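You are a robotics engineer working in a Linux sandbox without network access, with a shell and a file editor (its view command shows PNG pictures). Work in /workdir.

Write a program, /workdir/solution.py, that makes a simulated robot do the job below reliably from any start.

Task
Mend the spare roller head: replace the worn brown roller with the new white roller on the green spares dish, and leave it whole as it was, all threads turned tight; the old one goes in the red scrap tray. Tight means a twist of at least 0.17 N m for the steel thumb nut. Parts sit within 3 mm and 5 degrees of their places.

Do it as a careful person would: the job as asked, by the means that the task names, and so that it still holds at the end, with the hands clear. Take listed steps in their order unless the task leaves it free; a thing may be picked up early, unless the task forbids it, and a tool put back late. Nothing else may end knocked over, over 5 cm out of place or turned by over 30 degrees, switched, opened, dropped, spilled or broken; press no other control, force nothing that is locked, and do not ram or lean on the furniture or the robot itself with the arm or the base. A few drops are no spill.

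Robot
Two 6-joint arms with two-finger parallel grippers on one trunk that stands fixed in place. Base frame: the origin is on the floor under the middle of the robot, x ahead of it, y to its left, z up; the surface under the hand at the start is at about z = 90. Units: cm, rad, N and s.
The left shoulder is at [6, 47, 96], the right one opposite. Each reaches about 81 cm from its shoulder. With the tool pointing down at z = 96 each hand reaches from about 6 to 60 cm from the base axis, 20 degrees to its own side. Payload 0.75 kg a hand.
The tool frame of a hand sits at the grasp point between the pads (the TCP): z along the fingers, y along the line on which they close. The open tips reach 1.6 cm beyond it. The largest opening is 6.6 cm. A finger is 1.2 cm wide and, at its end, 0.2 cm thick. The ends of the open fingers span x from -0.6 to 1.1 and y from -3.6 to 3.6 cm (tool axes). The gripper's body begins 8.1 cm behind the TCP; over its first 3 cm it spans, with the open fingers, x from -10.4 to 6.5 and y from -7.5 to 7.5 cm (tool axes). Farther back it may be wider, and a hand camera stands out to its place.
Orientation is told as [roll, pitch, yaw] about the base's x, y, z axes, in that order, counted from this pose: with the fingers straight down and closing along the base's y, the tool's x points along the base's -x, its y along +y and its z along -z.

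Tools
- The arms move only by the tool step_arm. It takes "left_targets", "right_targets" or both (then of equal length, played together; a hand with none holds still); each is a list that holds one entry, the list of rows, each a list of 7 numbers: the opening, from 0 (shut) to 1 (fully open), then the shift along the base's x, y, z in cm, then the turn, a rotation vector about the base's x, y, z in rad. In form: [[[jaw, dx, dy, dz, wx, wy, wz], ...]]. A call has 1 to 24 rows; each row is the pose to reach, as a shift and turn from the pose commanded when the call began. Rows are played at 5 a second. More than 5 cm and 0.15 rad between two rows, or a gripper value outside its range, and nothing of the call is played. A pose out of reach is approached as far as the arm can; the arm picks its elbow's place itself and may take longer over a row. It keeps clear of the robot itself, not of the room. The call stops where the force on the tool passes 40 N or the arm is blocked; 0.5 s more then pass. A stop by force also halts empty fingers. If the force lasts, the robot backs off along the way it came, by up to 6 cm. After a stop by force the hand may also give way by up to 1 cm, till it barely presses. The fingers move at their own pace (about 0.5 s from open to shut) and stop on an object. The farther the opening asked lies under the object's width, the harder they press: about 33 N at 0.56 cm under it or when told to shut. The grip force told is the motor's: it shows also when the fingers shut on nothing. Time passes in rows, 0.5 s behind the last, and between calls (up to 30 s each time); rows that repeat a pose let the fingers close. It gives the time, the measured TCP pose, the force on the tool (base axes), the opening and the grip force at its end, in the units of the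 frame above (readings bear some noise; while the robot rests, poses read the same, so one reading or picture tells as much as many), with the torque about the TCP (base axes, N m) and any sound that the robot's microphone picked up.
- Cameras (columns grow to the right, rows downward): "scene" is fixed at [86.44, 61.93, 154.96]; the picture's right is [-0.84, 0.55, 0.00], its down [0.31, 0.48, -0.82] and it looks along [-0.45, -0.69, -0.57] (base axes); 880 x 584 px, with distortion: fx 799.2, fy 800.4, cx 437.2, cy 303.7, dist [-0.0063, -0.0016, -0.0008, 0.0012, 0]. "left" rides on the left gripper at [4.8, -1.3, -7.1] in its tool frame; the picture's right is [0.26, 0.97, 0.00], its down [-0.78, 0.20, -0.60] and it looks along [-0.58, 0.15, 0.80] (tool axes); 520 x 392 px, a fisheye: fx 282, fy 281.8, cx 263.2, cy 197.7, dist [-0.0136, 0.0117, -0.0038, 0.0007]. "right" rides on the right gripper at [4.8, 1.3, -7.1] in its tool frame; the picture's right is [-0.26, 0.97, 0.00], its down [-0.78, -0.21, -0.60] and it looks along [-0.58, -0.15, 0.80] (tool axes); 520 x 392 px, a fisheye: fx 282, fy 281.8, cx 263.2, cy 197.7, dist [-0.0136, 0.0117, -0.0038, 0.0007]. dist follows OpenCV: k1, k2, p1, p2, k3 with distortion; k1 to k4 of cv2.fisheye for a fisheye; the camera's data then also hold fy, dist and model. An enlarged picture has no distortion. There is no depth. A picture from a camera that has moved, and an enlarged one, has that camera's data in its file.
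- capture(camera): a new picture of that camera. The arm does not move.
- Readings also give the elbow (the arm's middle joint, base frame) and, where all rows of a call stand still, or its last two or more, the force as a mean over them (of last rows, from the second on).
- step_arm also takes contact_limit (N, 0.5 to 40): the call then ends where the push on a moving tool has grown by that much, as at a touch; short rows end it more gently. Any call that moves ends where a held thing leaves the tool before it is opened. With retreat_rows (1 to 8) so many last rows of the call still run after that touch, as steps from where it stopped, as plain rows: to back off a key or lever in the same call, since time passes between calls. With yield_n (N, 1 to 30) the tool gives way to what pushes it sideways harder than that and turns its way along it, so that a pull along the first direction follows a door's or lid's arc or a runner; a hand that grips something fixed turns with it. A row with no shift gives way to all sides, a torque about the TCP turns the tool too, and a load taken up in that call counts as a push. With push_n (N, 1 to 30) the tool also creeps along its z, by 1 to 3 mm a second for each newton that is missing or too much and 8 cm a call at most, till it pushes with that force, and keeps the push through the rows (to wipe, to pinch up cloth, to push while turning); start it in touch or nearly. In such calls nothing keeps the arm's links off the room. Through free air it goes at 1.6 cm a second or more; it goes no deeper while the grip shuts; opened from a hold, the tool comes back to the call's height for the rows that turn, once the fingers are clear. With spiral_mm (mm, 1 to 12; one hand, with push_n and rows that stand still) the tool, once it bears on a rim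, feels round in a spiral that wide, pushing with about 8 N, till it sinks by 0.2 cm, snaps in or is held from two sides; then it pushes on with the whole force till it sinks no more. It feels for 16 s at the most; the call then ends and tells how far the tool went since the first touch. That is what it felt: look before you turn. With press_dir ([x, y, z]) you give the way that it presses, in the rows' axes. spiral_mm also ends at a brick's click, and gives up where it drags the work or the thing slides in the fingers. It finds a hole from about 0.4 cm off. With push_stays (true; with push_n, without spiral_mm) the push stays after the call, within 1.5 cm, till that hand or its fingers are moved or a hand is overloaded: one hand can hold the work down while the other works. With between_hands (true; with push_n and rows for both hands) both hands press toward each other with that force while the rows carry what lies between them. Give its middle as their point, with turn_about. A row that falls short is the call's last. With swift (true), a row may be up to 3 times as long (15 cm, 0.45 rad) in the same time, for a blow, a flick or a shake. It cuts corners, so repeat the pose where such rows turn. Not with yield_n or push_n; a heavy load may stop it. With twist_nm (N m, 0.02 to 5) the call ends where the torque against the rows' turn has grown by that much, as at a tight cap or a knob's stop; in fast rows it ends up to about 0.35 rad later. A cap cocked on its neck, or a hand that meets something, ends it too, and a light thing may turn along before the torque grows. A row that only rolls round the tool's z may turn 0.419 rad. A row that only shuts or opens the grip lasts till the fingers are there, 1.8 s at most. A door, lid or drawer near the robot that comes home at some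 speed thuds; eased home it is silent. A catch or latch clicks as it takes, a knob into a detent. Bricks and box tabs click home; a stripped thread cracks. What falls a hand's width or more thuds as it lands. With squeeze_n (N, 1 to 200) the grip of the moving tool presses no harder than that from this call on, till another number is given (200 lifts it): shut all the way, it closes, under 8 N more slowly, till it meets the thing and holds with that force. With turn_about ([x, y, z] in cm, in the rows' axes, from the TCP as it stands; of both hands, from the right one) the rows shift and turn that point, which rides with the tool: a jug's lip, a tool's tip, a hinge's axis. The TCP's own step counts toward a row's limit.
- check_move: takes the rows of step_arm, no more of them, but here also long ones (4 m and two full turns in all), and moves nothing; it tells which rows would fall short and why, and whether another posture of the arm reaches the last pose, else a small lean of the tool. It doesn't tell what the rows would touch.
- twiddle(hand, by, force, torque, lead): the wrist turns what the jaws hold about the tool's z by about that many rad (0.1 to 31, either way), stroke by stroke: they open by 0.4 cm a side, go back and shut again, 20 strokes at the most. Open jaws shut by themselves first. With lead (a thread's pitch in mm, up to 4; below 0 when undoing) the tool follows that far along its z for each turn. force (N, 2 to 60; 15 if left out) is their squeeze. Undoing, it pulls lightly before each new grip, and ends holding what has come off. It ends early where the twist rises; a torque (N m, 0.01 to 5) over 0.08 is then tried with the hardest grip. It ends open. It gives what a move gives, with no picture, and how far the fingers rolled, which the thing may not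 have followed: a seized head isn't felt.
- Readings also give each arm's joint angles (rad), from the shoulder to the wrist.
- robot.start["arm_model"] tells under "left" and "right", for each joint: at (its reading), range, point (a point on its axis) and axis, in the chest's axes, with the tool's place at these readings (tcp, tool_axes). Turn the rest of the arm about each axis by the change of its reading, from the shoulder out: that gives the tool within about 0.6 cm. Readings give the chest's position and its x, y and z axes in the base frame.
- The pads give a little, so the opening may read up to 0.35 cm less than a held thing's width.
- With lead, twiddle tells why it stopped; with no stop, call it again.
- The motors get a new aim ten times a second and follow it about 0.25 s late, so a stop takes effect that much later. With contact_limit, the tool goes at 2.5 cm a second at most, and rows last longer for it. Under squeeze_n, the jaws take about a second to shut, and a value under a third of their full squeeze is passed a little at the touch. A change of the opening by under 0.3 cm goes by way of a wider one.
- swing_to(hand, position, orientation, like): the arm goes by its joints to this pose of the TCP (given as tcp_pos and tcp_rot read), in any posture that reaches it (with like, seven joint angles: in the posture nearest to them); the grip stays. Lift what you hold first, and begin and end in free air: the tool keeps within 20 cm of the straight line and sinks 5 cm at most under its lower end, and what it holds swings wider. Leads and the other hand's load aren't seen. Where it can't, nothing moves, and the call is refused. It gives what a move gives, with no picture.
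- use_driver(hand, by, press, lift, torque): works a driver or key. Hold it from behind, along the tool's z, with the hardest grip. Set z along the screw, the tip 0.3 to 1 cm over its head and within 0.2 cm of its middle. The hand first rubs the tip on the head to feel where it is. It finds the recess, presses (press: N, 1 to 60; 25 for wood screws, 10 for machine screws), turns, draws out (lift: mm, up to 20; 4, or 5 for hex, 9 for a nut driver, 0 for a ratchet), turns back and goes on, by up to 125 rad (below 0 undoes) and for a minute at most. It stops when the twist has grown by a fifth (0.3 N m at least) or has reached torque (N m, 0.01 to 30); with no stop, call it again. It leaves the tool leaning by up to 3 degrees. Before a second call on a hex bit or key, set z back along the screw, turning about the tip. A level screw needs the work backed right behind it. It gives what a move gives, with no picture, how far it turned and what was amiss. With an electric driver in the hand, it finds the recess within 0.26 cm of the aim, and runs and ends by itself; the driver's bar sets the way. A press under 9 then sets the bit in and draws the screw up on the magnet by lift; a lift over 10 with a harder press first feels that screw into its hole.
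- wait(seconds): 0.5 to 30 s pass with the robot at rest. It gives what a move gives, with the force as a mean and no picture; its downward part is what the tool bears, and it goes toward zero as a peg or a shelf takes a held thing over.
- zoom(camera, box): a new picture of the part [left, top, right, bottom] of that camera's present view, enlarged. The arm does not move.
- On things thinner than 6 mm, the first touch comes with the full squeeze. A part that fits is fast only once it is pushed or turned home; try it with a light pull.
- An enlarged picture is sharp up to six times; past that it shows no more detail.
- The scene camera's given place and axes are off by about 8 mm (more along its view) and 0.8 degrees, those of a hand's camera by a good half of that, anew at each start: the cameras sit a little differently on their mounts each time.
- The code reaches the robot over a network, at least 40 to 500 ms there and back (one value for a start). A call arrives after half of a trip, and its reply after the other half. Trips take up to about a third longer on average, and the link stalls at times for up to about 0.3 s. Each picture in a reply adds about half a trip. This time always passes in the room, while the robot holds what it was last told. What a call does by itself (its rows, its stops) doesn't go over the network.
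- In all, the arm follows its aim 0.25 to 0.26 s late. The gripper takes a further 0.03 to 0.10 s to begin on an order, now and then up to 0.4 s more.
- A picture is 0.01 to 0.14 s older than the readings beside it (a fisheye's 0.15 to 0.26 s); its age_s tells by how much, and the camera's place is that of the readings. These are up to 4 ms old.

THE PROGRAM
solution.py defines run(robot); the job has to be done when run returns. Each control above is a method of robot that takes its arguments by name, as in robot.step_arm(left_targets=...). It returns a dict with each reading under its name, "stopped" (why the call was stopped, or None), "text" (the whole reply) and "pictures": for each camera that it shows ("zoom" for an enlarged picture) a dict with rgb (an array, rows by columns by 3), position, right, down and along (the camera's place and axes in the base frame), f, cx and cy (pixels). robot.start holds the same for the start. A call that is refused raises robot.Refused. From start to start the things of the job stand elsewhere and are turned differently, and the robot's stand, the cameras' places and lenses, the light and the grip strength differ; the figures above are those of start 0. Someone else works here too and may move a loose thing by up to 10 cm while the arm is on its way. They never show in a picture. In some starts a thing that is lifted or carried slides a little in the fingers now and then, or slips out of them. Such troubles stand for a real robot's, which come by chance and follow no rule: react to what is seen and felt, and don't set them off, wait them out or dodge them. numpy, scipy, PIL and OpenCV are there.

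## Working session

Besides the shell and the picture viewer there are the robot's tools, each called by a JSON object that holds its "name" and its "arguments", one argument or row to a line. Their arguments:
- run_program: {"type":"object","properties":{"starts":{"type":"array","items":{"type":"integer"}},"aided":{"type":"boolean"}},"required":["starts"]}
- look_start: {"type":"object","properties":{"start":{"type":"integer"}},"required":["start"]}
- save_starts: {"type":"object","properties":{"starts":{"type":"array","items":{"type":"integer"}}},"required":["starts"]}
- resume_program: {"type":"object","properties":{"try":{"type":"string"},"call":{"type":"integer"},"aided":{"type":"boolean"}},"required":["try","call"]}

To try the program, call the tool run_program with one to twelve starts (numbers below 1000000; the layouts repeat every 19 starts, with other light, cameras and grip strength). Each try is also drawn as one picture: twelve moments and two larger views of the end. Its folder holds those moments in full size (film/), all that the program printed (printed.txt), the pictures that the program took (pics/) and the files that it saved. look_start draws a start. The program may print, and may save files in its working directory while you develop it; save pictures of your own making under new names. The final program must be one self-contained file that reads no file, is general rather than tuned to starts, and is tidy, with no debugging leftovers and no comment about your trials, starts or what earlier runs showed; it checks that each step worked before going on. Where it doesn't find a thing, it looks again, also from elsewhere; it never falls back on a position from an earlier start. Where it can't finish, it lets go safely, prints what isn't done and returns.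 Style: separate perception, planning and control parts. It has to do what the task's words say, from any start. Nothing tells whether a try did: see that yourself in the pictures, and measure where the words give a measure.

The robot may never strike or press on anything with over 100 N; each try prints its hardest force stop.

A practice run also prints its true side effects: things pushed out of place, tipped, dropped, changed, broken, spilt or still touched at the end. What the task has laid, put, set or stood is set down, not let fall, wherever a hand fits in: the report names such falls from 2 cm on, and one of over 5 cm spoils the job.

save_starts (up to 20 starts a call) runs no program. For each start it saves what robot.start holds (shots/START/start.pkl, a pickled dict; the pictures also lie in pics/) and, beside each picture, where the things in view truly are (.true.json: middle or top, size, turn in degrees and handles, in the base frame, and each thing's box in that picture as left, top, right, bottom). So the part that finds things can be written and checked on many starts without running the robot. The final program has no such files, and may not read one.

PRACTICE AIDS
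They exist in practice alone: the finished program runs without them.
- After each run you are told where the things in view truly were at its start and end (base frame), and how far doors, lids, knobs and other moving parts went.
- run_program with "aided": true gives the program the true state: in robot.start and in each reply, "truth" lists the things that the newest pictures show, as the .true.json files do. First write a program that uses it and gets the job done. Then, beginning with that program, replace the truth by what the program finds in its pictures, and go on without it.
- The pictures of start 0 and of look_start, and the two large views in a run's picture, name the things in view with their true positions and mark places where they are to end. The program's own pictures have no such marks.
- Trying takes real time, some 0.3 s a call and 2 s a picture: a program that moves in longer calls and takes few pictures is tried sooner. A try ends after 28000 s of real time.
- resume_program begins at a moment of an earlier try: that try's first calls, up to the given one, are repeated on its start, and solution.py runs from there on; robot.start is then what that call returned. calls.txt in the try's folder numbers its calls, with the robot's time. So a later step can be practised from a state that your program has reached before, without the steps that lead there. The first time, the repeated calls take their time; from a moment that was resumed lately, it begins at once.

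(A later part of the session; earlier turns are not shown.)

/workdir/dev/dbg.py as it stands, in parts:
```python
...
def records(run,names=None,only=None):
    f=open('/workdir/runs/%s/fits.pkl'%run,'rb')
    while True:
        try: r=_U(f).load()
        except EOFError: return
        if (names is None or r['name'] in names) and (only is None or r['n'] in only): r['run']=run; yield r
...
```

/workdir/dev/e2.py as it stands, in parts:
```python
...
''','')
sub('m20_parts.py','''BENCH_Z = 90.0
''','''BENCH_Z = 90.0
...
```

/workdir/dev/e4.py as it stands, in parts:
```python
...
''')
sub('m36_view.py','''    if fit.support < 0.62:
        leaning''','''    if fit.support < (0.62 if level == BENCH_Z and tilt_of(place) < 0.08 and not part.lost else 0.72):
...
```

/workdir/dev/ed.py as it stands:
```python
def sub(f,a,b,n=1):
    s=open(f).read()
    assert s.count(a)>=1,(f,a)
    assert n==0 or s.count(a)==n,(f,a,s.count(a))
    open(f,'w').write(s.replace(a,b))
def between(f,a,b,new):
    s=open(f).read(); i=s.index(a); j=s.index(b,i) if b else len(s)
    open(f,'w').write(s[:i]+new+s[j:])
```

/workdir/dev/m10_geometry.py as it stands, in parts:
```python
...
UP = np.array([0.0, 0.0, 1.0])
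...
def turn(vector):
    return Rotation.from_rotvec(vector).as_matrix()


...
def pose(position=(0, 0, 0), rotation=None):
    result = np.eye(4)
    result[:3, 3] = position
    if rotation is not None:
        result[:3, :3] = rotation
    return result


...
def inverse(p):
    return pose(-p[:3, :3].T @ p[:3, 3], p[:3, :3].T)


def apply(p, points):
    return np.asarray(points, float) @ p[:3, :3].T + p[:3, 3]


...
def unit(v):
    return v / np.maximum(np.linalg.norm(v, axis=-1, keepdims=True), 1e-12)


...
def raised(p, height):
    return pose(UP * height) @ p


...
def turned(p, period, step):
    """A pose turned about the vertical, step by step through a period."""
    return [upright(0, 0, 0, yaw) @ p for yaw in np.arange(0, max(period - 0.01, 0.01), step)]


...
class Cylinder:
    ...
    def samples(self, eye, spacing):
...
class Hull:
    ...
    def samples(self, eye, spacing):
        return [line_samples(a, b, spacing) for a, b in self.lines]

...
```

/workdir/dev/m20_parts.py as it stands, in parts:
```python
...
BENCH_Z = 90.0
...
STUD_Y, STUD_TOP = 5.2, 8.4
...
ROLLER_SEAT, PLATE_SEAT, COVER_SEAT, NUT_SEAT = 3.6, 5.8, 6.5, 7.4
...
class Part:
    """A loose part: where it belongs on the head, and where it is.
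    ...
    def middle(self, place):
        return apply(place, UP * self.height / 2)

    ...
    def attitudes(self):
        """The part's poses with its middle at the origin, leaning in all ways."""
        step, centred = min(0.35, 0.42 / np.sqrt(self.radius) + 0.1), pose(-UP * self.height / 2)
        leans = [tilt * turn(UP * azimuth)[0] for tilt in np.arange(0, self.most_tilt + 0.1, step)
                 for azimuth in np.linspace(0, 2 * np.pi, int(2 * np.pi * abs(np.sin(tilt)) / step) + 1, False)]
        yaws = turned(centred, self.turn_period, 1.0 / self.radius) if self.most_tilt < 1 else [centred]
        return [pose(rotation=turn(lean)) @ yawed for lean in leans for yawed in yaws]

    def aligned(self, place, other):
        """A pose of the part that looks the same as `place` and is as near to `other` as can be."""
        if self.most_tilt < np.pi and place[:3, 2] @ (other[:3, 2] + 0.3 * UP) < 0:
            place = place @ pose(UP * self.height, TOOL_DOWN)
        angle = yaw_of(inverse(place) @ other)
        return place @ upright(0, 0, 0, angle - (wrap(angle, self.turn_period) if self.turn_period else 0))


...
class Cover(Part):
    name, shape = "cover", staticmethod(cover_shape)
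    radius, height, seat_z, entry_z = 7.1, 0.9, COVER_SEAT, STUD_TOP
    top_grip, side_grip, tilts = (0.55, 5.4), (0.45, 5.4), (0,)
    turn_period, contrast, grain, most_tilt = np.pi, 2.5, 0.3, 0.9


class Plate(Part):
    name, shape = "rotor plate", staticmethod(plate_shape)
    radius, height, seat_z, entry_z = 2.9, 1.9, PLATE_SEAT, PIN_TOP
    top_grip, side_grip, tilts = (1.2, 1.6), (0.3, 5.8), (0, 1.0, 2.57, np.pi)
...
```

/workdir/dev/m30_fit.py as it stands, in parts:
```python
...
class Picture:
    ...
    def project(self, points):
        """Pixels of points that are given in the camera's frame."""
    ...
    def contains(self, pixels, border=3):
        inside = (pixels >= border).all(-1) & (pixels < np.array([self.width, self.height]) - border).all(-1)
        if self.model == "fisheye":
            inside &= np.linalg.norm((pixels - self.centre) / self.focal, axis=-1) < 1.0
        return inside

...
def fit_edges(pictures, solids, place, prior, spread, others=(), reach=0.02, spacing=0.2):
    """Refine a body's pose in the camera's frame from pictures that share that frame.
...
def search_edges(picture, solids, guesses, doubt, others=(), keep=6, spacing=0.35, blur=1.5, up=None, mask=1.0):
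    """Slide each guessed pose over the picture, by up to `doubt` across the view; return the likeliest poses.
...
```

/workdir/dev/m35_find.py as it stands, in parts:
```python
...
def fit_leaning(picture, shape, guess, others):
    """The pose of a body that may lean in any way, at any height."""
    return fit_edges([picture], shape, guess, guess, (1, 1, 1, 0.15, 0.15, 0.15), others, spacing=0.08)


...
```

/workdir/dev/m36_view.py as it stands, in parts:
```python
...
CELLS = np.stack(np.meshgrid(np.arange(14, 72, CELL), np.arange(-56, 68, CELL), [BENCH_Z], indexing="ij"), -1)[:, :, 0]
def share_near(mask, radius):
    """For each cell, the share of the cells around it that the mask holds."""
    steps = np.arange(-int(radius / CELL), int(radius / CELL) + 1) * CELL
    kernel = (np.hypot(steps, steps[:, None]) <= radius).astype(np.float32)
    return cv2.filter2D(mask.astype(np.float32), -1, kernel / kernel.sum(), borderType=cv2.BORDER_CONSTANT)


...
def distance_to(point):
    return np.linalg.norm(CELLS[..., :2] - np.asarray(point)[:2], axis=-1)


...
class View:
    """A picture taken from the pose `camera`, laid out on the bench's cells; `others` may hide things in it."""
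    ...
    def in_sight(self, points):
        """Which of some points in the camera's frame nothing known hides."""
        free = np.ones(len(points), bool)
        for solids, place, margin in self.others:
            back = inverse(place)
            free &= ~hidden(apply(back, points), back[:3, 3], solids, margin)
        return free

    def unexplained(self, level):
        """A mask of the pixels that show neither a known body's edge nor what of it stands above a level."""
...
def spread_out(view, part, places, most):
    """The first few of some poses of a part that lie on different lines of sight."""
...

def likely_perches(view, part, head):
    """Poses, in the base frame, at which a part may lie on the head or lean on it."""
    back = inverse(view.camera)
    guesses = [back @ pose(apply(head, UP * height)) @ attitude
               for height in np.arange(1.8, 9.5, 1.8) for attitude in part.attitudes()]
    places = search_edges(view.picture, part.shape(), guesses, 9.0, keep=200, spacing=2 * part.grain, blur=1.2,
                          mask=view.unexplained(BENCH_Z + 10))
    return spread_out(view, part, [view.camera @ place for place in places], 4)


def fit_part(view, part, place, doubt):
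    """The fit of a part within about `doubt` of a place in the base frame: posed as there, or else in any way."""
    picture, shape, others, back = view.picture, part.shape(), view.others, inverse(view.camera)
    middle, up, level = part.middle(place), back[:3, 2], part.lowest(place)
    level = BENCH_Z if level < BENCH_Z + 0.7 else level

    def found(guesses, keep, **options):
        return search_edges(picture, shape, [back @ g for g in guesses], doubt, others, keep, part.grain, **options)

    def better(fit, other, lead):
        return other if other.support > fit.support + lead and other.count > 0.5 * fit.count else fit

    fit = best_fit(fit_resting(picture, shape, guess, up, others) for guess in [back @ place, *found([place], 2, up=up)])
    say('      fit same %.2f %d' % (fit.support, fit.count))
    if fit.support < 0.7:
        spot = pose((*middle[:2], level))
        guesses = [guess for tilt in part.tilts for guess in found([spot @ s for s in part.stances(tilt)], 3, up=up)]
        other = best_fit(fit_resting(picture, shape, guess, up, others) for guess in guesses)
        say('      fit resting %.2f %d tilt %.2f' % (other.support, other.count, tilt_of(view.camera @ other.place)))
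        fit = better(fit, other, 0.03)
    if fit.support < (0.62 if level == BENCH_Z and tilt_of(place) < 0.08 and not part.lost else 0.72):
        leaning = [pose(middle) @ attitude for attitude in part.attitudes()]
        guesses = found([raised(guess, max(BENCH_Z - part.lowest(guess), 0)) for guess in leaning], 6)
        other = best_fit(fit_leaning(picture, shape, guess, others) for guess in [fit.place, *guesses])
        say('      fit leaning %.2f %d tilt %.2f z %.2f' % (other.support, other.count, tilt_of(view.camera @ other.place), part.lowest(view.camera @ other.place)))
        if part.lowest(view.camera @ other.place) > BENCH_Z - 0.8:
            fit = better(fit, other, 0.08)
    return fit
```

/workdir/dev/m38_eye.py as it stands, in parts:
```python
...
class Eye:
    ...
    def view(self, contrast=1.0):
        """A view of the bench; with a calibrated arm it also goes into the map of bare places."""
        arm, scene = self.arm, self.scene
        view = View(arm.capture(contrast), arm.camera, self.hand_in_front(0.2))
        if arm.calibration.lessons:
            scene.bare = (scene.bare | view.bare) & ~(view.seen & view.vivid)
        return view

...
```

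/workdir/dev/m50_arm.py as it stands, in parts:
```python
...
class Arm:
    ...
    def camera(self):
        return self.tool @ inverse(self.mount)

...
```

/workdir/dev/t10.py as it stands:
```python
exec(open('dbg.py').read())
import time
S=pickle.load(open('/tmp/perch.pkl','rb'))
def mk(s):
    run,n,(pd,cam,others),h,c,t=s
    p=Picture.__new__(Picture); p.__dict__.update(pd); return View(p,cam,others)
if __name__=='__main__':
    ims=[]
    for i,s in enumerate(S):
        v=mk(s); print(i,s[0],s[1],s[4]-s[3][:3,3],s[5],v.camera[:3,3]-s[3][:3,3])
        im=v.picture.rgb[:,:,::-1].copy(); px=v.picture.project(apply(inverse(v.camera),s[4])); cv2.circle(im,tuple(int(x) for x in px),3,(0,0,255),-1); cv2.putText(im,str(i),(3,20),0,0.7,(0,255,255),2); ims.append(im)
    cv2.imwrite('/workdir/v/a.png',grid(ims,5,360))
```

View /workdir/v/a.png

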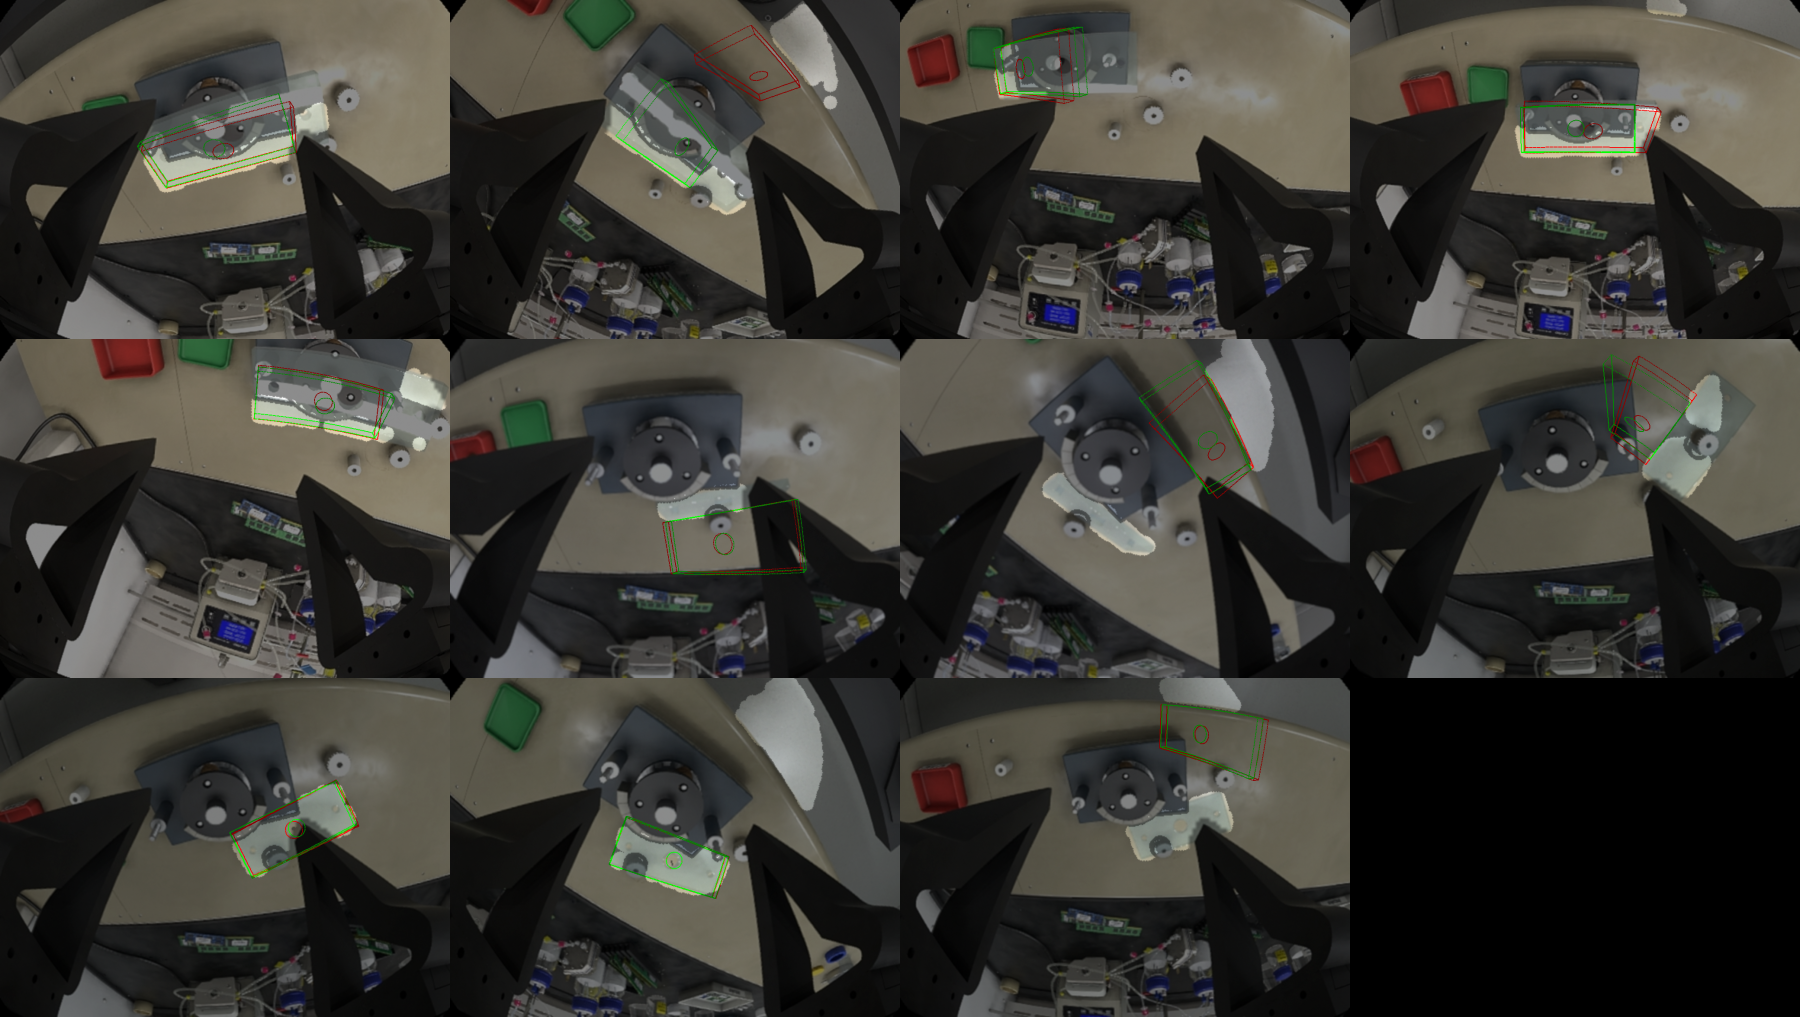

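```bash
cd /workdir/dev; cat > t11.py <<'E'
__name__='x'
exec(open('t10.py').read())
part=Cover(0,0)
def painted(v,cells):
    p=v.picture; im=np.zeros((p.height,p.width),np.uint8)
    px=p.project(apply(inverse(v.camera),CELLS[cells]))
    for c,r in px[p.contains(px)].round(): cv2.circle(im,(int(c),int(r)),8,1,-1)
    return im
ims=[]
for usetint in (0,1):
 for blur in (1.5,3,):
  for i in (0,1,2,3,4,5):
    s=S[i]; v=mk(s); head=s[3]; back=inverse(v.camera); t0=time.time()
    v0=View(v.picture,v.camera,v.others[:1])
    tinted=v0.tinted.copy(); tinted[tinted]=v.in_sight(apply(back,CELLS[tinted])); tinted&=share_near(tinted,0.8)>0.4
    tinted&=distance_to(head[:3,3])<16
    mask=(painted(v,tinted) if usetint else 1)*v.unexplained(BENCH_Z+10)
    guesses=[back@head@pose(UP*h)@a for h in (6.6,7.5,8.4) for a in turned(np.eye(4),np.pi,0.07)]
    places=search_edges(v.picture,part.shape(),guesses,4.0,v.others,keep=10,spacing=2*part.grain,blur=blur,mask=mask,up=back[:3,2])
    t1=time.time()
    fits=[fit_edges([v.picture],part.shape(),p,p,(1,1,1,.15,.15,.15),v.others,reach=0.04,spacing=0.2) for p in places]
    t2=time.time()
    def miss(f):
        m=part.middle(v.camera@f.place); e=v.camera[:3,3]; return np.linalg.norm(np.cross(m-e,unit(s[4]-e)))
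    o=sorted(range(len(fits)),key=lambda k:-fits[k].merit)
    print(usetint,blur,i,'%.1f %.1f'%(t1-t0,t2-t1),' '.join('%d:%.2f/%d/%.1f/%.1f'%(k,fits[k].support,fits[k].count,miss(fits[k]),np.linalg.norm(part.middle(v.camera@fits[k].place)-s[4])) for k in o[:4]),'| true ranks',[k for k in range(len(fits)) if miss(fits[k])<0.8][:5])
E
python3 t11.py
```

```text
0 1.5 0 0.5 0.3 8:0.75/342/0.9/0.9 1:0.75/342/0.9/0.9 6:0.75/342/0.9/0.9 0:0.75/342/0.9/0.9 | true ranks []
0 1.5 1 0.5 0.3 6:0.73/308/0.7/0.8 8:0.61/350/5.0/5.2 4:0.62/307/0.9/1.4 0:0.49/369/4.6/4.6 | true ranks [6]
0 1.5 2 0.5 0.3 1:0.70/400/0.9/0.9 7:0.64/310/3.3/4.1 9:0.57/340/3.2/3.8 3:0.44/388/2.9/3.0 | true ranks []
0 1.5 3 0.5 0.4 7:0.74/376/0.8/0.8 0:0.75/371/0.8/0.8 3:0.74/372/0.8/0.8 4:0.74/372/0.8/0.8 | true ranks [6]
0 1.5 4 0.4 0.3 0:0.52/120/2.4/3.4 5:0.51/124/2.4/2.6 3:0.50/122/2.4/2.8 9:0.49/126/4.9/5.7 | true ranks []
0 1.5 5 0.5 0.3 3:0.70/387/0.7/0.7 0:0.70/387/0.7/0.7 6:0.70/387/0.7/0.7 8:0.70/387/0.7/0.7 | true ranks [0, 2, 3, 6, 8]
0 3 0 0.5 0.3 8:0.75/342/0.9/0.9 6:0.75/342/0.9/0.9 3:0.75/342/0.9/0.9 2:0.53/295/5.9/6.2 | true ranks []
0 3 1 0.5 0.3 9:0.61/350/5.0/5.2 7:0.62/307/0.9/1.4 5:0.49/370/4.5/4.5 8:0.48/369/4.5/4.5 | true ranks []
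0 3 2 0.5 0.3 3:0.64/310/3.3/4.1 4:0.56/341/3.2/3.8 2:0.44/389/2.9/3.1 1:0.44/389/2.9/3.0 | true ranks []
0 3 3 0.5 0.3 7:0.74/376/0.8/0.8 0:0.75/371/0.8/0.8 2:0.75/371/0.8/0.8 8:0.75/371/0.8/0.8 | true ranks [5]
0 3 4 0.4 0.3 6:0.53/126/2.5/2.6 2:0.51/123/2.3/3.0 0:0.52/119/2.2/3.3 1:0.50/119/2.2/3.1 | true ranks []
0 3 5 0.5 0.4 5:0.70/387/0.7/0.7 2:0.70/387/0.7/0.7 4:0.70/387/0.7/0.7 0:0.70/387/0.7/0.7 | true ranks [0, 1, 2, 4, 5]
1 1.5 0 0.5 0.3 5:0.75/342/0.9/0.9 2:0.75/342/0.9/0.9 3:0.75/342/0.9/0.9 4:0.75/342/0.9/0.9 | true ranks [6, 7, 8]
1 1.5 1 0.5 0.3 0:0.73/308/0.7/0.8 2:0.73/308/0.7/0.8 1:0.62/307/0.9/1.4 8:0.62/307/0.9/1.4 | true ranks [0, 2]
1 1.5 2 0.5 0.3 6:0.70/401/0.9/0.9 5:0.70/401/0.9/0.9 1:0.70/401/0.9/0.9 0:0.70/401/0.9/0.9 | true ranks []
1 1.5 3 0.5 0.3 5:0.74/372/0.8/0.8 1:0.74/372/0.8/0.8 0:0.75/371/0.8/0.8 4:0.74/372/0.8/0.8 | true ranks [7, 8]
1 1.5 4 0.4 0.3 0:0.64/101/5.6/6.6 4:0.62/102/5.7/6.7 5:0.63/89/5.6/6.3 9:0.62/80/6.2/6.8 | true ranks []
1 1.5 5 0.5 0.4 5:0.70/387/0.7/0.7 0:0.70/387/0.7/0.7 4:0.70/387/0.7/0.7 6:0.70/387/0.7/0.7 | true ranks [0, 2, 3, 4, 5]
1 3 0 0.5 0.3 2:0.75/342/0.9/0.9 3:0.75/342/0.9/0.9 4:0.75/342/0.9/0.9 8:0.75/342/0.9/0.9 | true ranks [5, 6, 7]
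1 3 1 0.5 0.3 0:0.73/308/0.7/0.8 2:0.73/308/0.7/0.8 6:0.60/326/1.6/1.6 1:0.62/307/0.9/1.4 | true ranks [0, 2, 7]
1 3 2 0.5 0.3 1:0.70/401/0.9/0.9 5:0.70/401/0.9/0.9 3:0.70/401/0.9/0.9 7:0.70/400/0.9/0.9 | true ranks []
1 3 3 0.5 0.4 6:0.75/372/0.8/0.8 9:0.74/372/0.8/0.8 1:0.74/372/0.8/0.8 5:0.74/372/0.8/0.8 | true ranks [4]
1 3 4 0.4 0.3 0:0.64/101/5.6/6.6 4:0.62/102/5.7/6.7 5:0.63/89/5.6/6.3 9:0.62/80/6.2/6.8 | true ranks []
1 3 5 0.5 0.3 3:0.70/387/0.7/0.7 1:0.70/387/0.7/0.7 2:0.70/387/0.7/0.7 6:0.61/397/0.7/0.8 | true ranks [1, 2, 3, 4, 6]
```

```bash
cd /workdir/dev; mkdir -p old4; cp m*.py old4/; cat > e1.py <<'E'
exec(open('ed.py').read())
sub('m20_parts.py','''    def aligned(self, place, other):''','''    def perches(self):
        """Poses, in the head's frame, like those in which the part may have come to rest on the head."""
        return [pose(UP * height) @ attitude for height in np.arange(1.8, 9.5, 1.8) for attitude in self.attitudes()]

    def aligned(self, place, other):''')
sub('m20_parts.py','''np.pi, 2.5, 0.3, 0.9
''','''np.pi, 2.5, 0.3, 0.9

    def perches(self):
        return [raised(yawed, height) @ pose(rotation=turn((dip, 0, 0))) for dip in (-0.2, 0, 0.2)
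                for height in np.linspace(COVER_SEAT, STUD_TOP, 3) for yawed in turned(np.eye(4), np.pi, 0.07)]
''')
between('m36_view.py','def likely_perches','def fit_part','''def likely_perches(view, part, head):
    """Poses, in the base frame, at which a part may lie on the head or lean on it."""
    back, shape = inverse(view.camera), part.shape()
    found = search_edges(view.picture, shape, [back @ head @ perch for perch in part.perches()], 9.0, keep=200,
                         spacing=2 * part.grain, blur=1.2, mask=view.unexplained(BENCH_Z + 10))
    rough = [view.camera @ place for place in found]
    fits = [fit_leaning(view.picture, shape, back @ place, view.others) for place in spread_out(view, part, rough, 12)]
    return spread_out(view, part, [view.camera @ fit.place for fit in sorted(fits, key=lambda fit: -fit.merit)], 4)


''')
E
python3 e1.py; cat ed.py; cat > t11.py <<'E'
__name__='x'
exec(open('t10.py').read())
part=Cover(0,0)
for i in (0,1,2,3,4,5):
    s=S[i]; v=mk(s); t0=time.time()
    e=v.camera[:3,3]
    print(i,[round(np.linalg.norm(part.middle(p)-s[4]),1) for p in likely_perches(v,part,s[3])],time.time()-t0)
Part.__setstate__=lambda s,d:(s.__dict__.update(d),s.__dict__.update(rims=np.concatenate([p for so in s.shape() for p,_ in so.samples(UP,0.1)])))[0]
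key={'thumb nut':'nut','rotor plate':'plate','worn roller':'brown','new roller':'roller'}
for run in sorted(glob.glob('/workdir/runs/02[789]_start*')):
    run=run.split('/')[-1]
    if not os.path.exists('/workdir/runs/%s/fits.pkl'%run): continue
    k=0
    for r in records(run,['likely_perches']):
        v,part,head=r['args']
        if isinstance(part,Cover): continue
        tr=[np.array(t['centre']) for t in r['truth'][1] if key[part.name] in t['name'] and 'head' not in t['name']]
        tr=[c for c in tr if np.linalg.norm((c-head[:3,3])[:2])<9 and c[2]>92]
        if not tr: continue
        k+=1
        if k>4: break
        e=v.camera[:3,3]; t0=time.time()
        f=lambda ps:[round(min(np.linalg.norm(np.cross(part.middle(p)-e,unit(c-e))) for c in tr),1) for p in ps]
        print(run,r['n'],part.name,[(c-head[:3,3]).round(1).tolist() for c in tr],'old',f(r['res']),'new',f(likely_perches(v,part,head)),'%.1f'%(time.time()-t0))
E
python3 t11.py 2>&1 | sed 's/np.float64//g'
```

```text
def sub(f,a,b,n=1):
    s=open(f).read()
    assert s.count(a)>=1,(f,a)
    assert n==0 or s.count(a)==n,(f,a,s.count(a))
    open(f,'w').write(s.replace(a,b))
def between(f,a,b,new):
    s=open(f).read(); i=s.index(a); j=s.index(b,i) if b else len(s)
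    open(f,'w').write(s[:i]+new+s[j:])
0 [(0.9), (1.1), (6.1), (5.7)] 2.1891238689422607
1 [(0.8), (13.9), (4.6), (8.5)] 2.229783535003662
2 [(0.9), (8.2), (7.2), (9.4)] 1.87205171585083
3 [(11.6), (0.7), (3.4), (10.6)] 1.8616611957550049
4 [(6.7), (6.4), (9.5), (11.1)] 1.2401270866394043
5 [(0.7), (2.4), (1.0), (9.9)] 1.9849567413330078
027_start2 40 new roller [[0.7, -1.8, 4.7], [0.7, 1.8, 4.7]] old [(6.7), (8.2), (7.4), (7.5)] new [(8.3), (4.3), (7.8), (6.1)] 1.1
027_start2 51 new roller [[0.7, -1.8, 4.7], [0.7, 1.8, 4.7]] old [(6.1), (11.2), (7.6), (8.1)] new [(11.3), (11.0), (5.7), (6.8)] 1.1
```

```bash
cd /workdir/runs; grep -n "STEP\|SETBACK\|DROPPED\|STOP\|SOUND" 029_start14/log.txt | cut -c1-170 | head -40; awk '/DROPPED/{c++} c==1' 029_start14/log.txt | head -48 | cut -c1-230
```

```text
1:STEP 0 find the head, the new roller and the scrap tray | call 0 t 0 real 0
24:STEP 1 take the thumb nut off | call 29 t 55 real 100
69:   DROPPED thumb nut [ 42.42   20.091 100.367] 0.0
71:SETBACK the left arm was dropped by harness | call 73 t 156 real 323
86:   STOP 90 stopped in row 8 (left hand): the held thing left the tool; the commanded pose is now the measured one
89:SETBACK the left arm was stopped in row 8 (left hand): the held thing left the tool; the commanded pose is now the measured one | call 90 t 174 real 369
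101:   STOP 107 stopped in row 8 (left hand): the held thing left the tool; the commanded pose is now the measured one
104:SETBACK the left arm was stopped in row 8 (left hand): the held thing left the tool; the commanded pose is now the measured one | call 107 t 198 real 415
139:STEP 2 take the thumb nut off | call 142 t 261 real 571
176:   DROPPED thumb nut [43.404 11.366 99.349] 0.02
178:SETBACK the left arm was dropped by harness | call 181 t 359 real 738
192:   STOP 197 stopped in row 7 (left hand): the held thing left the tool; the commanded pose is now the measured one
195:SETBACK the left arm was stopped in row 7 (left hand): the held thing left the tool; the commanded pose is now the measured one | call 197 t 377 real 785
225:STEP 3 take the cover off | call 229 t 420 real 848
239:   DROPPED cover [ 45.717  26.223 100.273] 0.0
241:SETBACK the left arm was dropped by harness | call 240 t 438 real 870
251:SETBACK the hand cannot get at the cover | call 246 t 449 real 893
262:SETBACK the hand cannot get at the cover | call 255 t 467 real 920
275:SETBACK the hand cannot get at the cover | call 262 t 478 real 948
322:SETBACK the hand cannot get at the cover | call 315 t 581 real 1163
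325:STEP end | call 315 t 581 real 1163
   DROPPED thumb nut [ 42.42   20.091 100.367] 0.0
   truth#73 roller(39.1,1.8,91.1)/-67/0 roller(44.0,16.9,94.7)/-89/0 plate(43.0,15.1,96.8)/-89/0 cover(42.9,15.1,97.0)/-89/0 nut(42.9,20.3,98.8)/-48/0 nut(43.0,9.9,98.2)/-89/0 brown(40.8,15.0,94.7)/-89/0 head(42.9,15.1,94.2)/-89/0
SETBACK the left arm was dropped by harness | call 73 t 156 real 323
   head sup 0.51 1163 [ 0.002  0.061 -0.019] [-0.072 -0.331  0.412] True #13
   seat thumb nut sup 0.57 178 [-0.128 -0.015  0.824  0.001 -0.003 -0.   ] [220.5 223.5 225. ] #14
   head sup 0.55 855 [-0.029 -0.025  0.066] [-0.199 -0.37   0.227] False #15
   seat thumb nut sup 0.60 194 [ 0.058 -0.029  0.6    0.001 -0.001 -0.   ] [149.5 152.  153.5] #16
      s [-0.396 -0.152 -0.849] [-0.093 -0.078 -0.647] j2 1.18 [-18.666  -7.715] [10.396  7.642]
      s [-0.137 -0.128  0.21 ] [-0.023 -0.08   0.216] j2 1.23 [-20.605  -9.812] [10.567  7.389]
      s [-0.109 -0.156 -0.129] [ 0.027 -0.001 -0.233] j2 1.28 [-20.605  -7.59 ] [10.567  7.472]
      s [ 0.078 -0.115 -0.129] [ 0.091 -0.496  0.474] j2 1.28 [-20.605  -7.59 ] [10.567  7.472]
      s [ 0.037 -0.079 -0.128] [ 0.204 -0.347 -0.339] j2 1.28 [-20.605  -7.59 ] [10.567  7.472]
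      s [ 0.026 -0.05  -0.119] [ 0.215 -0.329  0.061] j2 1.28 [-20.605  -7.59 ] [10.567  7.472]
      s [-0.078 -0.061 -0.09 ] [-0.729 -1.653  0.004] j2 1.28 [-20.605  -7.59 ] [10.567  7.472]
   grip [ 0.072 -0.031  0.073] 2.37 [-0.18  0.02 -0.09] 98.8/-48 98.2/-89
   stroke 0.58 [-0.047 -0.064  0.116] 2.38 [ 1.  -0.3 -1. ] [-0.02  0.01 -0.27] None 98.8/-46 98.2/-89
   grip [-0.057 -0.056  0.117] 2.42 [-0.18 -0.15  0.08] 98.8/-46 98.2/-89
   STOP 90 stopped in row 8 (left hand): the held thing left the tool; the commanded pose is now the measured one
   stroke 2.07 [ 0.286 -0.812  0.361] 0.0 [-1.5  2.6 -1.1] [ 0.02 -0.05  0.06] stopped in row 8 (left hand): the held thing left the tool; the commanded pose is now the measured o 98.8/-48 98.2/-82
   truth#90 roller(39.1,1.8,91.1)/-67/0 roller(43.5,17.8,94.7)/-82/0 plate(42.7,15.9,96.8)/-82/0 cover(42.6,15.9,97.0)/-82/0 nut(41.9,21.1,98.8)/-48/0 nut(43.3,10.8,98.2)/-82/0 brown(40.6,15.6,94.7)/-82/0 head(42.6,15.9,94.2)/-82/
SETBACK the left arm was stopped in row 8 (left hand): the held thing left the tool; the commanded pose is now the measured one | call 90 t 174 real 369
   head sup 0.58 900 [-0.307  0.884  0.052] [ 0.421 -0.179  7.289] True #17
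   seat thumb nut sup 0.61 192 [ 0.033  0.017  0.591 -0.001  0.001 -0.   ] [105. 106. 107.] #18
      s [-0.9    0.865 -0.535] [ 0.106  0.113 -0.181] j2 1.21 [-20.889  -4.769] [10.556  7.55 ]
      s [0.166 0.008 0.013] [0.101 0.011 0.211] j2 1.30 [-16.365 -11.407] [10.186  7.402]
      s [ 0.053  0.107 -0.146] [ 0.296  0.2   -0.196] j2 1.35 [-13.391 -12.336] [10.543  7.395]
      s [ 0.103 -0.018  0.105] [-0.336 -0.183 -0.061] j2 1.35 [-13.391 -12.336] [10.543  7.395]
      s [ 0.061 -0.038  0.084] [-1.329 -1.768  0.014] j2 1.35 [-13.391 -12.336] [10.543  7.395]
      s [-0.078  0.024  0.112] [-0.196  0.057  0.026] j2 1.38 [-16.28  -10.765] [10.827  7.399]
   grip [ 0.068  0.006 -0.103] 2.36 [ 0.06  0.   -0.01] 98.8/-48 98.2/-82
   stroke 0.58 [-0.079 -0.052 -0.104] 2.36 [-0.3  0.4  1.2] [ 0.03 -0.05 -0.42] None 98.8/-39 98.2/-82
   grip [-0.089 -0.057 -0.113] 2.43 [-0.09 -0.04 -0.04] 98.8/-39 98.2/-82
   STOP 107 stopped in row 8 (left hand): the held thing left the tool; the commanded pose is now the measured one
   stroke 2.11 [ 0.499 -0.654  0.18 ] 0.36 [ 0.8 -0.8 -0.8] [-0.02 -0.02  0.05] stopped in row 8 (left hand): the held thing left the tool; the commanded pose is now the measured o 98.8/-33 98.2/-75
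   truth#107 roller(39.1,1.8,91.1)/-67/0 roller(42.9,18.8,94.7)/-75/0 plate(42.4,16.8,96.8)/-74/0 cover(42.4,16.8,97.0)/-75/0 nut(41.0,21.8,98.8)/-33/0 nut(43.7,11.8,98.2)/-75/0 brown(40.4,16.2,94.7)/-75/0 head(42.4,16.8,94.2)/-75
SETBACK the left arm was stopped in row 8 (left hand): the held thing left the tool; the commanded pose is now the measured one | call 107 t 198 real 415
   head sup 0.57 916 [-0.29   0.825  0.036] [-0.085  0.07   7.523] True #19
   seat thumb nut sup 0.62 193 [ 0.005  0.021  0.561 -0.001 -0.001 -0.   ] [113. 117. 118.] #20
      s [-0.857  0.722 -0.392] [ 0.088 -0.148  0.025] j2 1.28 [-15.493 -10.765] [10.928  7.399]
      s [-0.046  0.051  0.12 ] [-0.099 -0.007  0.042] j2 1.36 [-18.087  -9.968] [11.1    7.399]
      s [ 0.02  -0.013 -0.013] [ 0.116  0.119 -0.151] j2 1.42 [-18.087 -12.855] [11.1    7.399]
      s [ 0.026 -0.003 -0.031] [-0.856 -1.484  0.006] j2 1.42 [-18.087 -12.855] [11.1    7.399]
   grip [0.046 0.058 0.011] 2.33 [ 0.07 -0.14 -0.07] 98.8/-39 98.2/-75
   stroke 0.59 [-0.115  0.002  0.028] 2.33 [-1.3  1.3  0.4] [-0.04  0.08 -0.41] None 98.8/-31 98.2/-75
   grip [-0.157  0.025  0.029] 2.36 [-0.05 -0.04 -0.02] 98.8/-31 98.2/-75
   stroke 4.98 [0.018 0.207 0.2  ] 2.36 [-1.3  1.6  0.6] [-0.02  0.   -0.03] None 99.0/-105 98.2/-75
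      s [-0.015  0.    -0.193] [ 0.735 -0.317 -0.001] j2 1.44 [-18.087 -12.855] [11.1    7.399]
   grip [0.046 0.019 0.201] 2.44 [ 0.09  0.02 -0.07] 98.9/-107 98.2/-75
```

```bash
cd /workdir/dev; cat m50_arm.py
```

```text
# ======================================================================================
# Control: one arm, with its calibration and a servo that allows for joint friction
# ======================================================================================

SHOULDER, ELBOW = 1, 2
FINE_JOINTS = [1, 3, 4, 5]
MOST_ROWS, ROLL_STEP = 24, 0.41
FULL_SQUEEZE = 200


class Setback(Exception):
    """A step did not work as planned."""


class Kinematics:
    def __init__(self, model, chest):
        self.moving = [i for i, (low, high) in enumerate(model["range"]) if high > low]
        self.home = np.array(model["at"])[self.moving]
        self.limits = np.array(model["range"])[self.moving]
        self.points = apply(chest, np.array(model["point"])[self.moving])
        self.axes = unit(np.array(model["axis"])[self.moving] @ chest[:3, :3].T)
        self.tool = chest @ pose(model["tcp"], Rotation.from_matrix(np.transpose(model["tool_axes"])).as_matrix())
        self.shoulder = self.points[SHOULDER]
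        self.hand_length = np.linalg.norm(self.tool[:3, 3] - self.points[4])
        self.span = (np.linalg.norm(self.points[ELBOW] - self.shoulder)
                     + np.linalg.norm(self.points[4] - self.points[ELBOW]))

    def forward(self, joints):
        """The tool's pose and its Jacobian."""
        chain, points, axes = np.eye(4), [], []
        for point, axis, rotation in zip(self.points, self.axes, turn(self.axes * (joints - self.home)[:, None])):
            points.append(apply(chain, point))
            axes.append(chain[:3, :3] @ axis)
            chain = chain @ pose(point - rotation @ point, rotation)
        tool = chain @ self.tool
        return tool, np.c_[np.cross(axes, tool[:3, 3] - np.array(points)), axes].T

    def solve(self, target, joints, rounds=30):
        """Joint angles near the given ones that bring the tool to a pose, or as close as they can."""
        scale = np.array([1, 1, 1, 20, 20, 20.0])
        for _ in range(rounds):
            tool, jacobian = self.forward(joints)
            error, jacobian = pose_error(target, tool) * scale, jacobian * scale[:, None]
            if np.abs(error).max() < 1e-3:
                break
            step = np.linalg.solve(jacobian.T @ jacobian + 0.1 * np.eye(6), jacobian.T @ error)
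            joints = (joints + step / max(1, np.abs(step).max() / 0.3)).clip(*self.limits.T)
        return joints


class Calibration:
    """Where the tool truly is for a reading: joint offsets, a shift of the base and of the tool."""

    SPREAD = np.r_[0.01, 0.01, 0.01, 0.04, 0.04, 0.04, 1.0, 1.0, 0.4, 0.005, 0.005, 0.02,
                   0.05, 0.05, 0.08, 0.003, 0.003, 0.003]
    NOISE = np.diag(np.r_[[0.03] * 3, [0.002] * 3] ** 2)

    def __init__(self, kinematics):
        self.kinematics = kinematics
        self.state, self.covariance, self.lessons = np.zeros(18), np.diag(self.SPREAD ** 2), 0

    def correct(self, joints, reading, state=None):
        state = self.state if state is None else state
        bent = self.kinematics.forward(joints + state[:6])[0] @ inverse(self.kinematics.forward(joints)[0])
        return nudge(state[6:12]) @ bent @ reading @ nudge(state[12:])

    def slope(self, joints, reading):
        back = inverse(self.correct(joints, reading))
        return np.array([as_vector(back @ self.correct(joints, reading, self.state + 1e-5 * axis)) * 1e5
                         for axis in np.eye(18)]).T

    def learn(self, joints, reading, seen, covariance):
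        self.covariance = self.covariance + np.diag((0.03 * self.SPREAD) ** 2)
        slope = self.slope(joints, reading)
        gain = self.covariance @ slope.T @ np.linalg.inv(slope @ self.covariance @ slope.T + covariance + self.NOISE)
        self.state = self.state + gain @ as_vector(inverse(self.correct(joints, reading)) @ seen)
        self.covariance = (np.eye(18) - gain @ slope) @ self.covariance
        self.lessons += 1


class Link:
    """The robot, and its latest readings."""

    def __init__(self, robot):
        self.robot, self.readings = robot, robot.start

    def call(self, name, **arguments):
        try:
            reply = getattr(self.robot, name)(**arguments)
        except self.robot.Refused as refusal:
            raise Setback(f"{name} was refused: {refusal}") from refusal
        if "left_tcp_pos" in reply:
            self.readings = reply
        return reply


class Friction:
    """A joint moves once its command leads it by `sag` plus or minus `play`; both are learnt on the way."""

    NOISE = np.array([0.0015, 0.002, 0.001, 0.0015, 0.002, 0.004])
    STRETCH_NOISE = np.array([0, 0.0009, 0.0018, 0, 0.0009, 0])
    DRIFT = np.array([0.002, 0.015, 0.015, 0.002, 0.004, 0.002])
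    MOST_SAG = np.array([0.01, 0.04, 0.03, 0.01, 0.02, 0.01])

    def __init__(self):
        self.sag, self.play = np.zeros(6), np.array([0.0045, 0.012, 0.009, 0.0015, 0.002, 0.002])
        self.covariance = np.array([np.diag([sag, 0.4 * play]) ** 2 for sag, play in zip(self.DRIFT + 0.003, self.play)])

    def lead(self, direction):
        return self.sag + direction * self.play

    def learn(self, lead, moved, direction, elbow):
        noise = self.NOISE + self.STRETCH_NOISE / np.sin(elbow / 2)
        self.covariance[:, 0, 0] += self.DRIFT ** 2 * (np.abs(moved[1:5]).sum() + 0.002)
        for joint in np.flatnonzero((moved * direction > 0.004) & (np.abs(direction) > 0.9)):
            slope, covariance = np.array([1, direction[joint]]), self.covariance[joint]
            gain = covariance @ slope / (slope @ covariance @ slope + noise[joint] ** 2)
            step = gain * np.clip((lead - self.lead(direction))[joint], -0.02, 0.02)
            self.sag[joint] += step[0]
            self.play[joint] = max(self.play[joint] + step[1], 0.0005)
            self.covariance[joint] = covariance - np.outer(gain, slope) @ covariance
        slack = self.play + 2 * noise
        self.sag = self.sag.clip(lead - slack, lead + slack).clip(-self.MOST_SAG, self.MOST_SAG)


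class Arm:
    """`aim` is the commanded pose, `reading` the measured one and `tool` the calibrated one.

    `mount` is the tool's pose in its camera's frame; `hold` is the pose of the `load` in the tool's frame.
    """

    def __init__(self, link, side):
        start = link.robot.start
        self.link, self.side = link, side
        chest = pose(start["chest position"], np.transpose(start["chest axes"]))
        self.kinematics = Kinematics(start["arm_model"][side], chest)
        self.calibration, self.friction = Calibration(self.kinematics), Friction()
        self.aim, self.aim_known, self.jaw = self.reading, False, FULL_OPENING
        self.lens = Picture(start["pictures"][side])
        self.mount = inverse(self.lens.place) @ self.reading
        self.load = self.hold = self.held_width = None

    def value(self, name):
        return np.array(self.link.readings[f"{self.side}_{name}"], float)

    @property
    def joints(self):
        return self.value("joint angles")[self.kinematics.moving]

    @property
    def reading(self):
        return pose(self.value("tcp_pos"), Rotation.from_euler("xyz", self.value("tcp_rot")).as_matrix() @ TOOL_DOWN)

    @property
    def opening(self):
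        return float(self.value("gripper_width"))

    @property
    def tool(self):
        return self.calibration.correct(self.joints, self.reading)

    @property
    def camera(self):
        return self.tool @ inverse(self.mount)

    @property
    def shoulder(self):
        return apply(nudge(self.calibration.state[6:12]), self.kinematics.shoulder)

    def has_lost_load(self):
        return self.load is not None and self.opening < self.held_width - 0.7

    def reading_at(self, joints):
        return self.kinematics.forward(joints)[0] @ inverse(self.kinematics.forward(self.joints)[0]) @ self.reading

    def joints_at(self, reading, near=None):
        model = reading @ inverse(self.reading) @ self.kinematics.forward(self.joints)[0]
        return self.kinematics.solve(model, self.joints if near is None else near)

    def joints_for(self, target, near=None):
        """The joint angles, as they would read, at which the tool truly has a pose."""
        joints = self.joints if near is None else near
        for _ in range(3):
            reading = self.reading_at(joints)
            joints = self.joints_at(target @ inverse(self.calibration.correct(joints, reading)) @ reading, joints)
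        return joints

    def capture(self, contrast=1.0):
        return Picture(self.link.call("capture", camera=self.side)["pictures"][self.side], contrast)

    def zoom(self, point, radius, contrast=1.0):
        """An enlarged picture of a ball around a point, which is given in the camera's frame."""
        lens = self.lens
        half = np.clip(lens.focal[0] * radius / np.linalg.norm(point), 45, 150)
        middle = lens.project(np.asarray(point)).clip(half, np.array([lens.width, lens.height]) - half)
        box = [int(v) for v in (*(middle - half), *(middle + half))]
        return Picture(self.link.call("zoom", camera=self.side, box=box)["pictures"]["zoom"], contrast)

    def swing(self, target):
        """Go by the joints to a pose as read, which also makes the commanded pose known."""
        angles = Rotation.from_matrix(target[:3, :3] @ TOOL_DOWN).as_euler("xyz")
        self.link.call("swing_to", hand=self.side, position=target[:3, 3].tolist(), orientation=angles.tolist(),
                       like=self.value("joint angles").tolist())
        self.aim, self.aim_known = target, True

    def send(self, aims, jaws=None, **options):
        """Play commanded poses as rows; tell why the call was stopped, if it was."""
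        jaws = [self.jaw] * len(aims) if jaws is None else jaws
        rows = [[min(jaw / FULL_OPENING, 1.0), *pose_error(aim, self.aim).tolist()] for jaw, aim in zip(jaws, aims)]
        for before, row in zip(rows, rows[1:]):
            if np.linalg.norm(np.subtract(row[4:], before[4:])) > np.pi:
                row[4:] = (row[4:] - 2 * np.pi * unit(np.array(row[4:]))).tolist()
        lead = pose_error(self.aim, self.reading)
        stopped = self.link.call("step_arm", **{f"{self.side}_targets": [rows]}, **options)["stopped"]
        self.aim, self.jaw = aims[-1], jaws[-1]
        behind = pose_error(self.aim, self.reading)
        if not stopped and (np.linalg.norm(behind[:3]) > 5 or np.linalg.norm(behind[3:]) > 0.3):
            stopped = "held up short of its aim"
        if stopped:
            self.aim, self.aim_known = shifted(self.reading, lead), False
        return stopped

    def move(self, aims, jaws=None, **options):
        """Like `send`, for rows that nothing should stop."""
        stopped = self.send(aims, jaws, **options)
        if stopped:
            raise Setback(f"the {self.side} arm was {stopped}")

    def shut(self):
        self.move([self.aim], [0.0], squeeze_n=FULL_SQUEEZE)

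    def release(self, opening):
        """Take the strain off the joints, then open."""
        rest = self.aim_for(np.zeros(6))
        self.send([rest] * 3, [self.jaw, self.jaw, opening])

    def travel(self, *targets, pace=3.5, free=True):
        """Go straight from pose to pose at `pace` cm a row; `free` tells that nothing is touched on the way."""
        aims, goal = [self.aim], self.joints
        for target in targets:
            before, goal = goal, self.joints_for(target, goal)
            way = pose_error(self.reading_at(goal), self.reading_at(before))
            direction = np.tanh(np.linalg.lstsq(self.kinematics.forward(goal)[1], way, rcond=None)[0] / 0.008)
            end = self.reading_at(goal + self.friction.lead(direction))
            aims += [*course(aims[-1], end, pace), end]
        for first in range(1, len(aims), MOST_ROWS):
            self.move(aims[first:first + MOST_ROWS])
        if free:
            self.learn_friction(before, direction)

    def learn_friction(self, before, direction):
        self.friction.learn(self.joints_at(self.aim) - self.joints, self.joints - before, direction, self.joints[ELBOW])

    def command_for(self, change):
        """The command that turns some joints by small angles, and leaves the others in the middle of their play."""
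        return self.joints + change + self.friction.lead(np.tanh(change / 0.003))

    def aim_for(self, change):
        return self.reading_at(self.command_for(change))

    def steer(self, change, free=True):
        before, end = self.joints, self.aim_for(change)
        # The robot ignores an aim that is very close to the last one; a slight roll makes it count.
        self.move(course(self.aim, end, 0.7, 0.1)[:-1] + [end @ upright(0, 0, 0, 0.015), end])
        if free:
            self.learn_friction(before, np.tanh(change / 0.003))

    def fine_change(self, shift, point=PAD, yaw=0.0):
        """The turn of shoulder and wrist alone that shifts a point of the tool and yaws it."""
        tool, jacobian = self.kinematics.forward(self.joints)
        jacobian[:3] += np.cross(jacobian[3:].T, tool[:3, :3] @ point).T
        change = np.zeros(6)
        change[FINE_JOINTS] = np.linalg.solve(jacobian[np.ix_([0, 1, 2, 5], FINE_JOINTS)], [*shift, yaw])
        return change

    def correction(self, target, point):
        """The turn of the joints towards a pose. Small errors are left to shoulder and wrist: the rest stay stuck."""
        error = pose_error(target @ pose(point), self.tool @ pose(point))
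        if np.linalg.norm(error[:2]) > 0.4 or np.linalg.norm(error[3:5]) > 0.025:
            return self.joints_for(target) - self.joints
        return self.fine_change(0.8 * error[:3] * (1, 1, abs(error[2]) > 0.07), point, error[5])

    def settle(self, target, point=PAD, across=0.12, height=0.12, yaw=0.03, tries=5):
        """Bring a point of the tool to where a pose puts it."""
        for attempt in range(tries + 1):
            error = pose_error(target @ pose(point), self.tool @ pose(point))
            left = np.abs([np.linalg.norm(error[:2]), error[2], np.linalg.norm(error[3:5]), error[5]])
            say('      s',error[:3],np.degrees(error[3:]),'j2 %.2f'%self.joints[2],self.friction.sag[1:3]*1e3,self.friction.play[1:3]*1e3)
            if attempt and left[:2].max() > 1.5:
                raise Setback(f"the {self.side} arm does not get to its aim")
            if attempt == tries or (left < (across, height, 0.035, yaw)).all():
                return
            self.steer(self.correction(target, point))

    def press(self, point, depth):
        """Command a point of the tool down by `depth`; return how far it went."""
        before = apply(self.tool, point)[2]
        self.steer(self.fine_change(-UP * depth, point), free=False)
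        return before - apply(self.tool, point)[2]

    def feel_around(self, point, goal, radius):
        """Press a point of the tool towards a goal below it while the wrist draws a spiral around that goal."""
        base = self.joints + self.friction.lead(np.eye(6)[SHOULDER])
        shift = goal - apply(self.tool, point)
        share = np.sqrt(np.arange(1, 17) / 16)
        turns = radius * share * np.exp(5j * np.pi * share)
        offsets = np.r_[0, 0, turns, turns[-1] * np.array([0.6j, -0.4, -0.2j, 0])]
        shifts = [shift * (1, 1, 0.5)] + [shift + (z.real, z.imag, 0) for z in offsets]
        self.move([self.reading_at(base + self.fine_change(step, point)) for step in shifts])

    def rolled(self, command, angle, step=ROLL_STEP):
        """Aims that roll the wrist on from commanded joint angles, anticlockwise from above, about the pads."""
        count = int(abs(angle) / step) + 1
        start, aims = apply(self.reading_at(command), PAD), []
        for k in range(1, count + 1):
            joints = command + np.eye(6)[5] * angle * k / count
            drift = apply(self.reading_at(joints), PAD) - start
            aims.append(self.reading_at(joints - self.fine_change(drift)))
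        return aims
```

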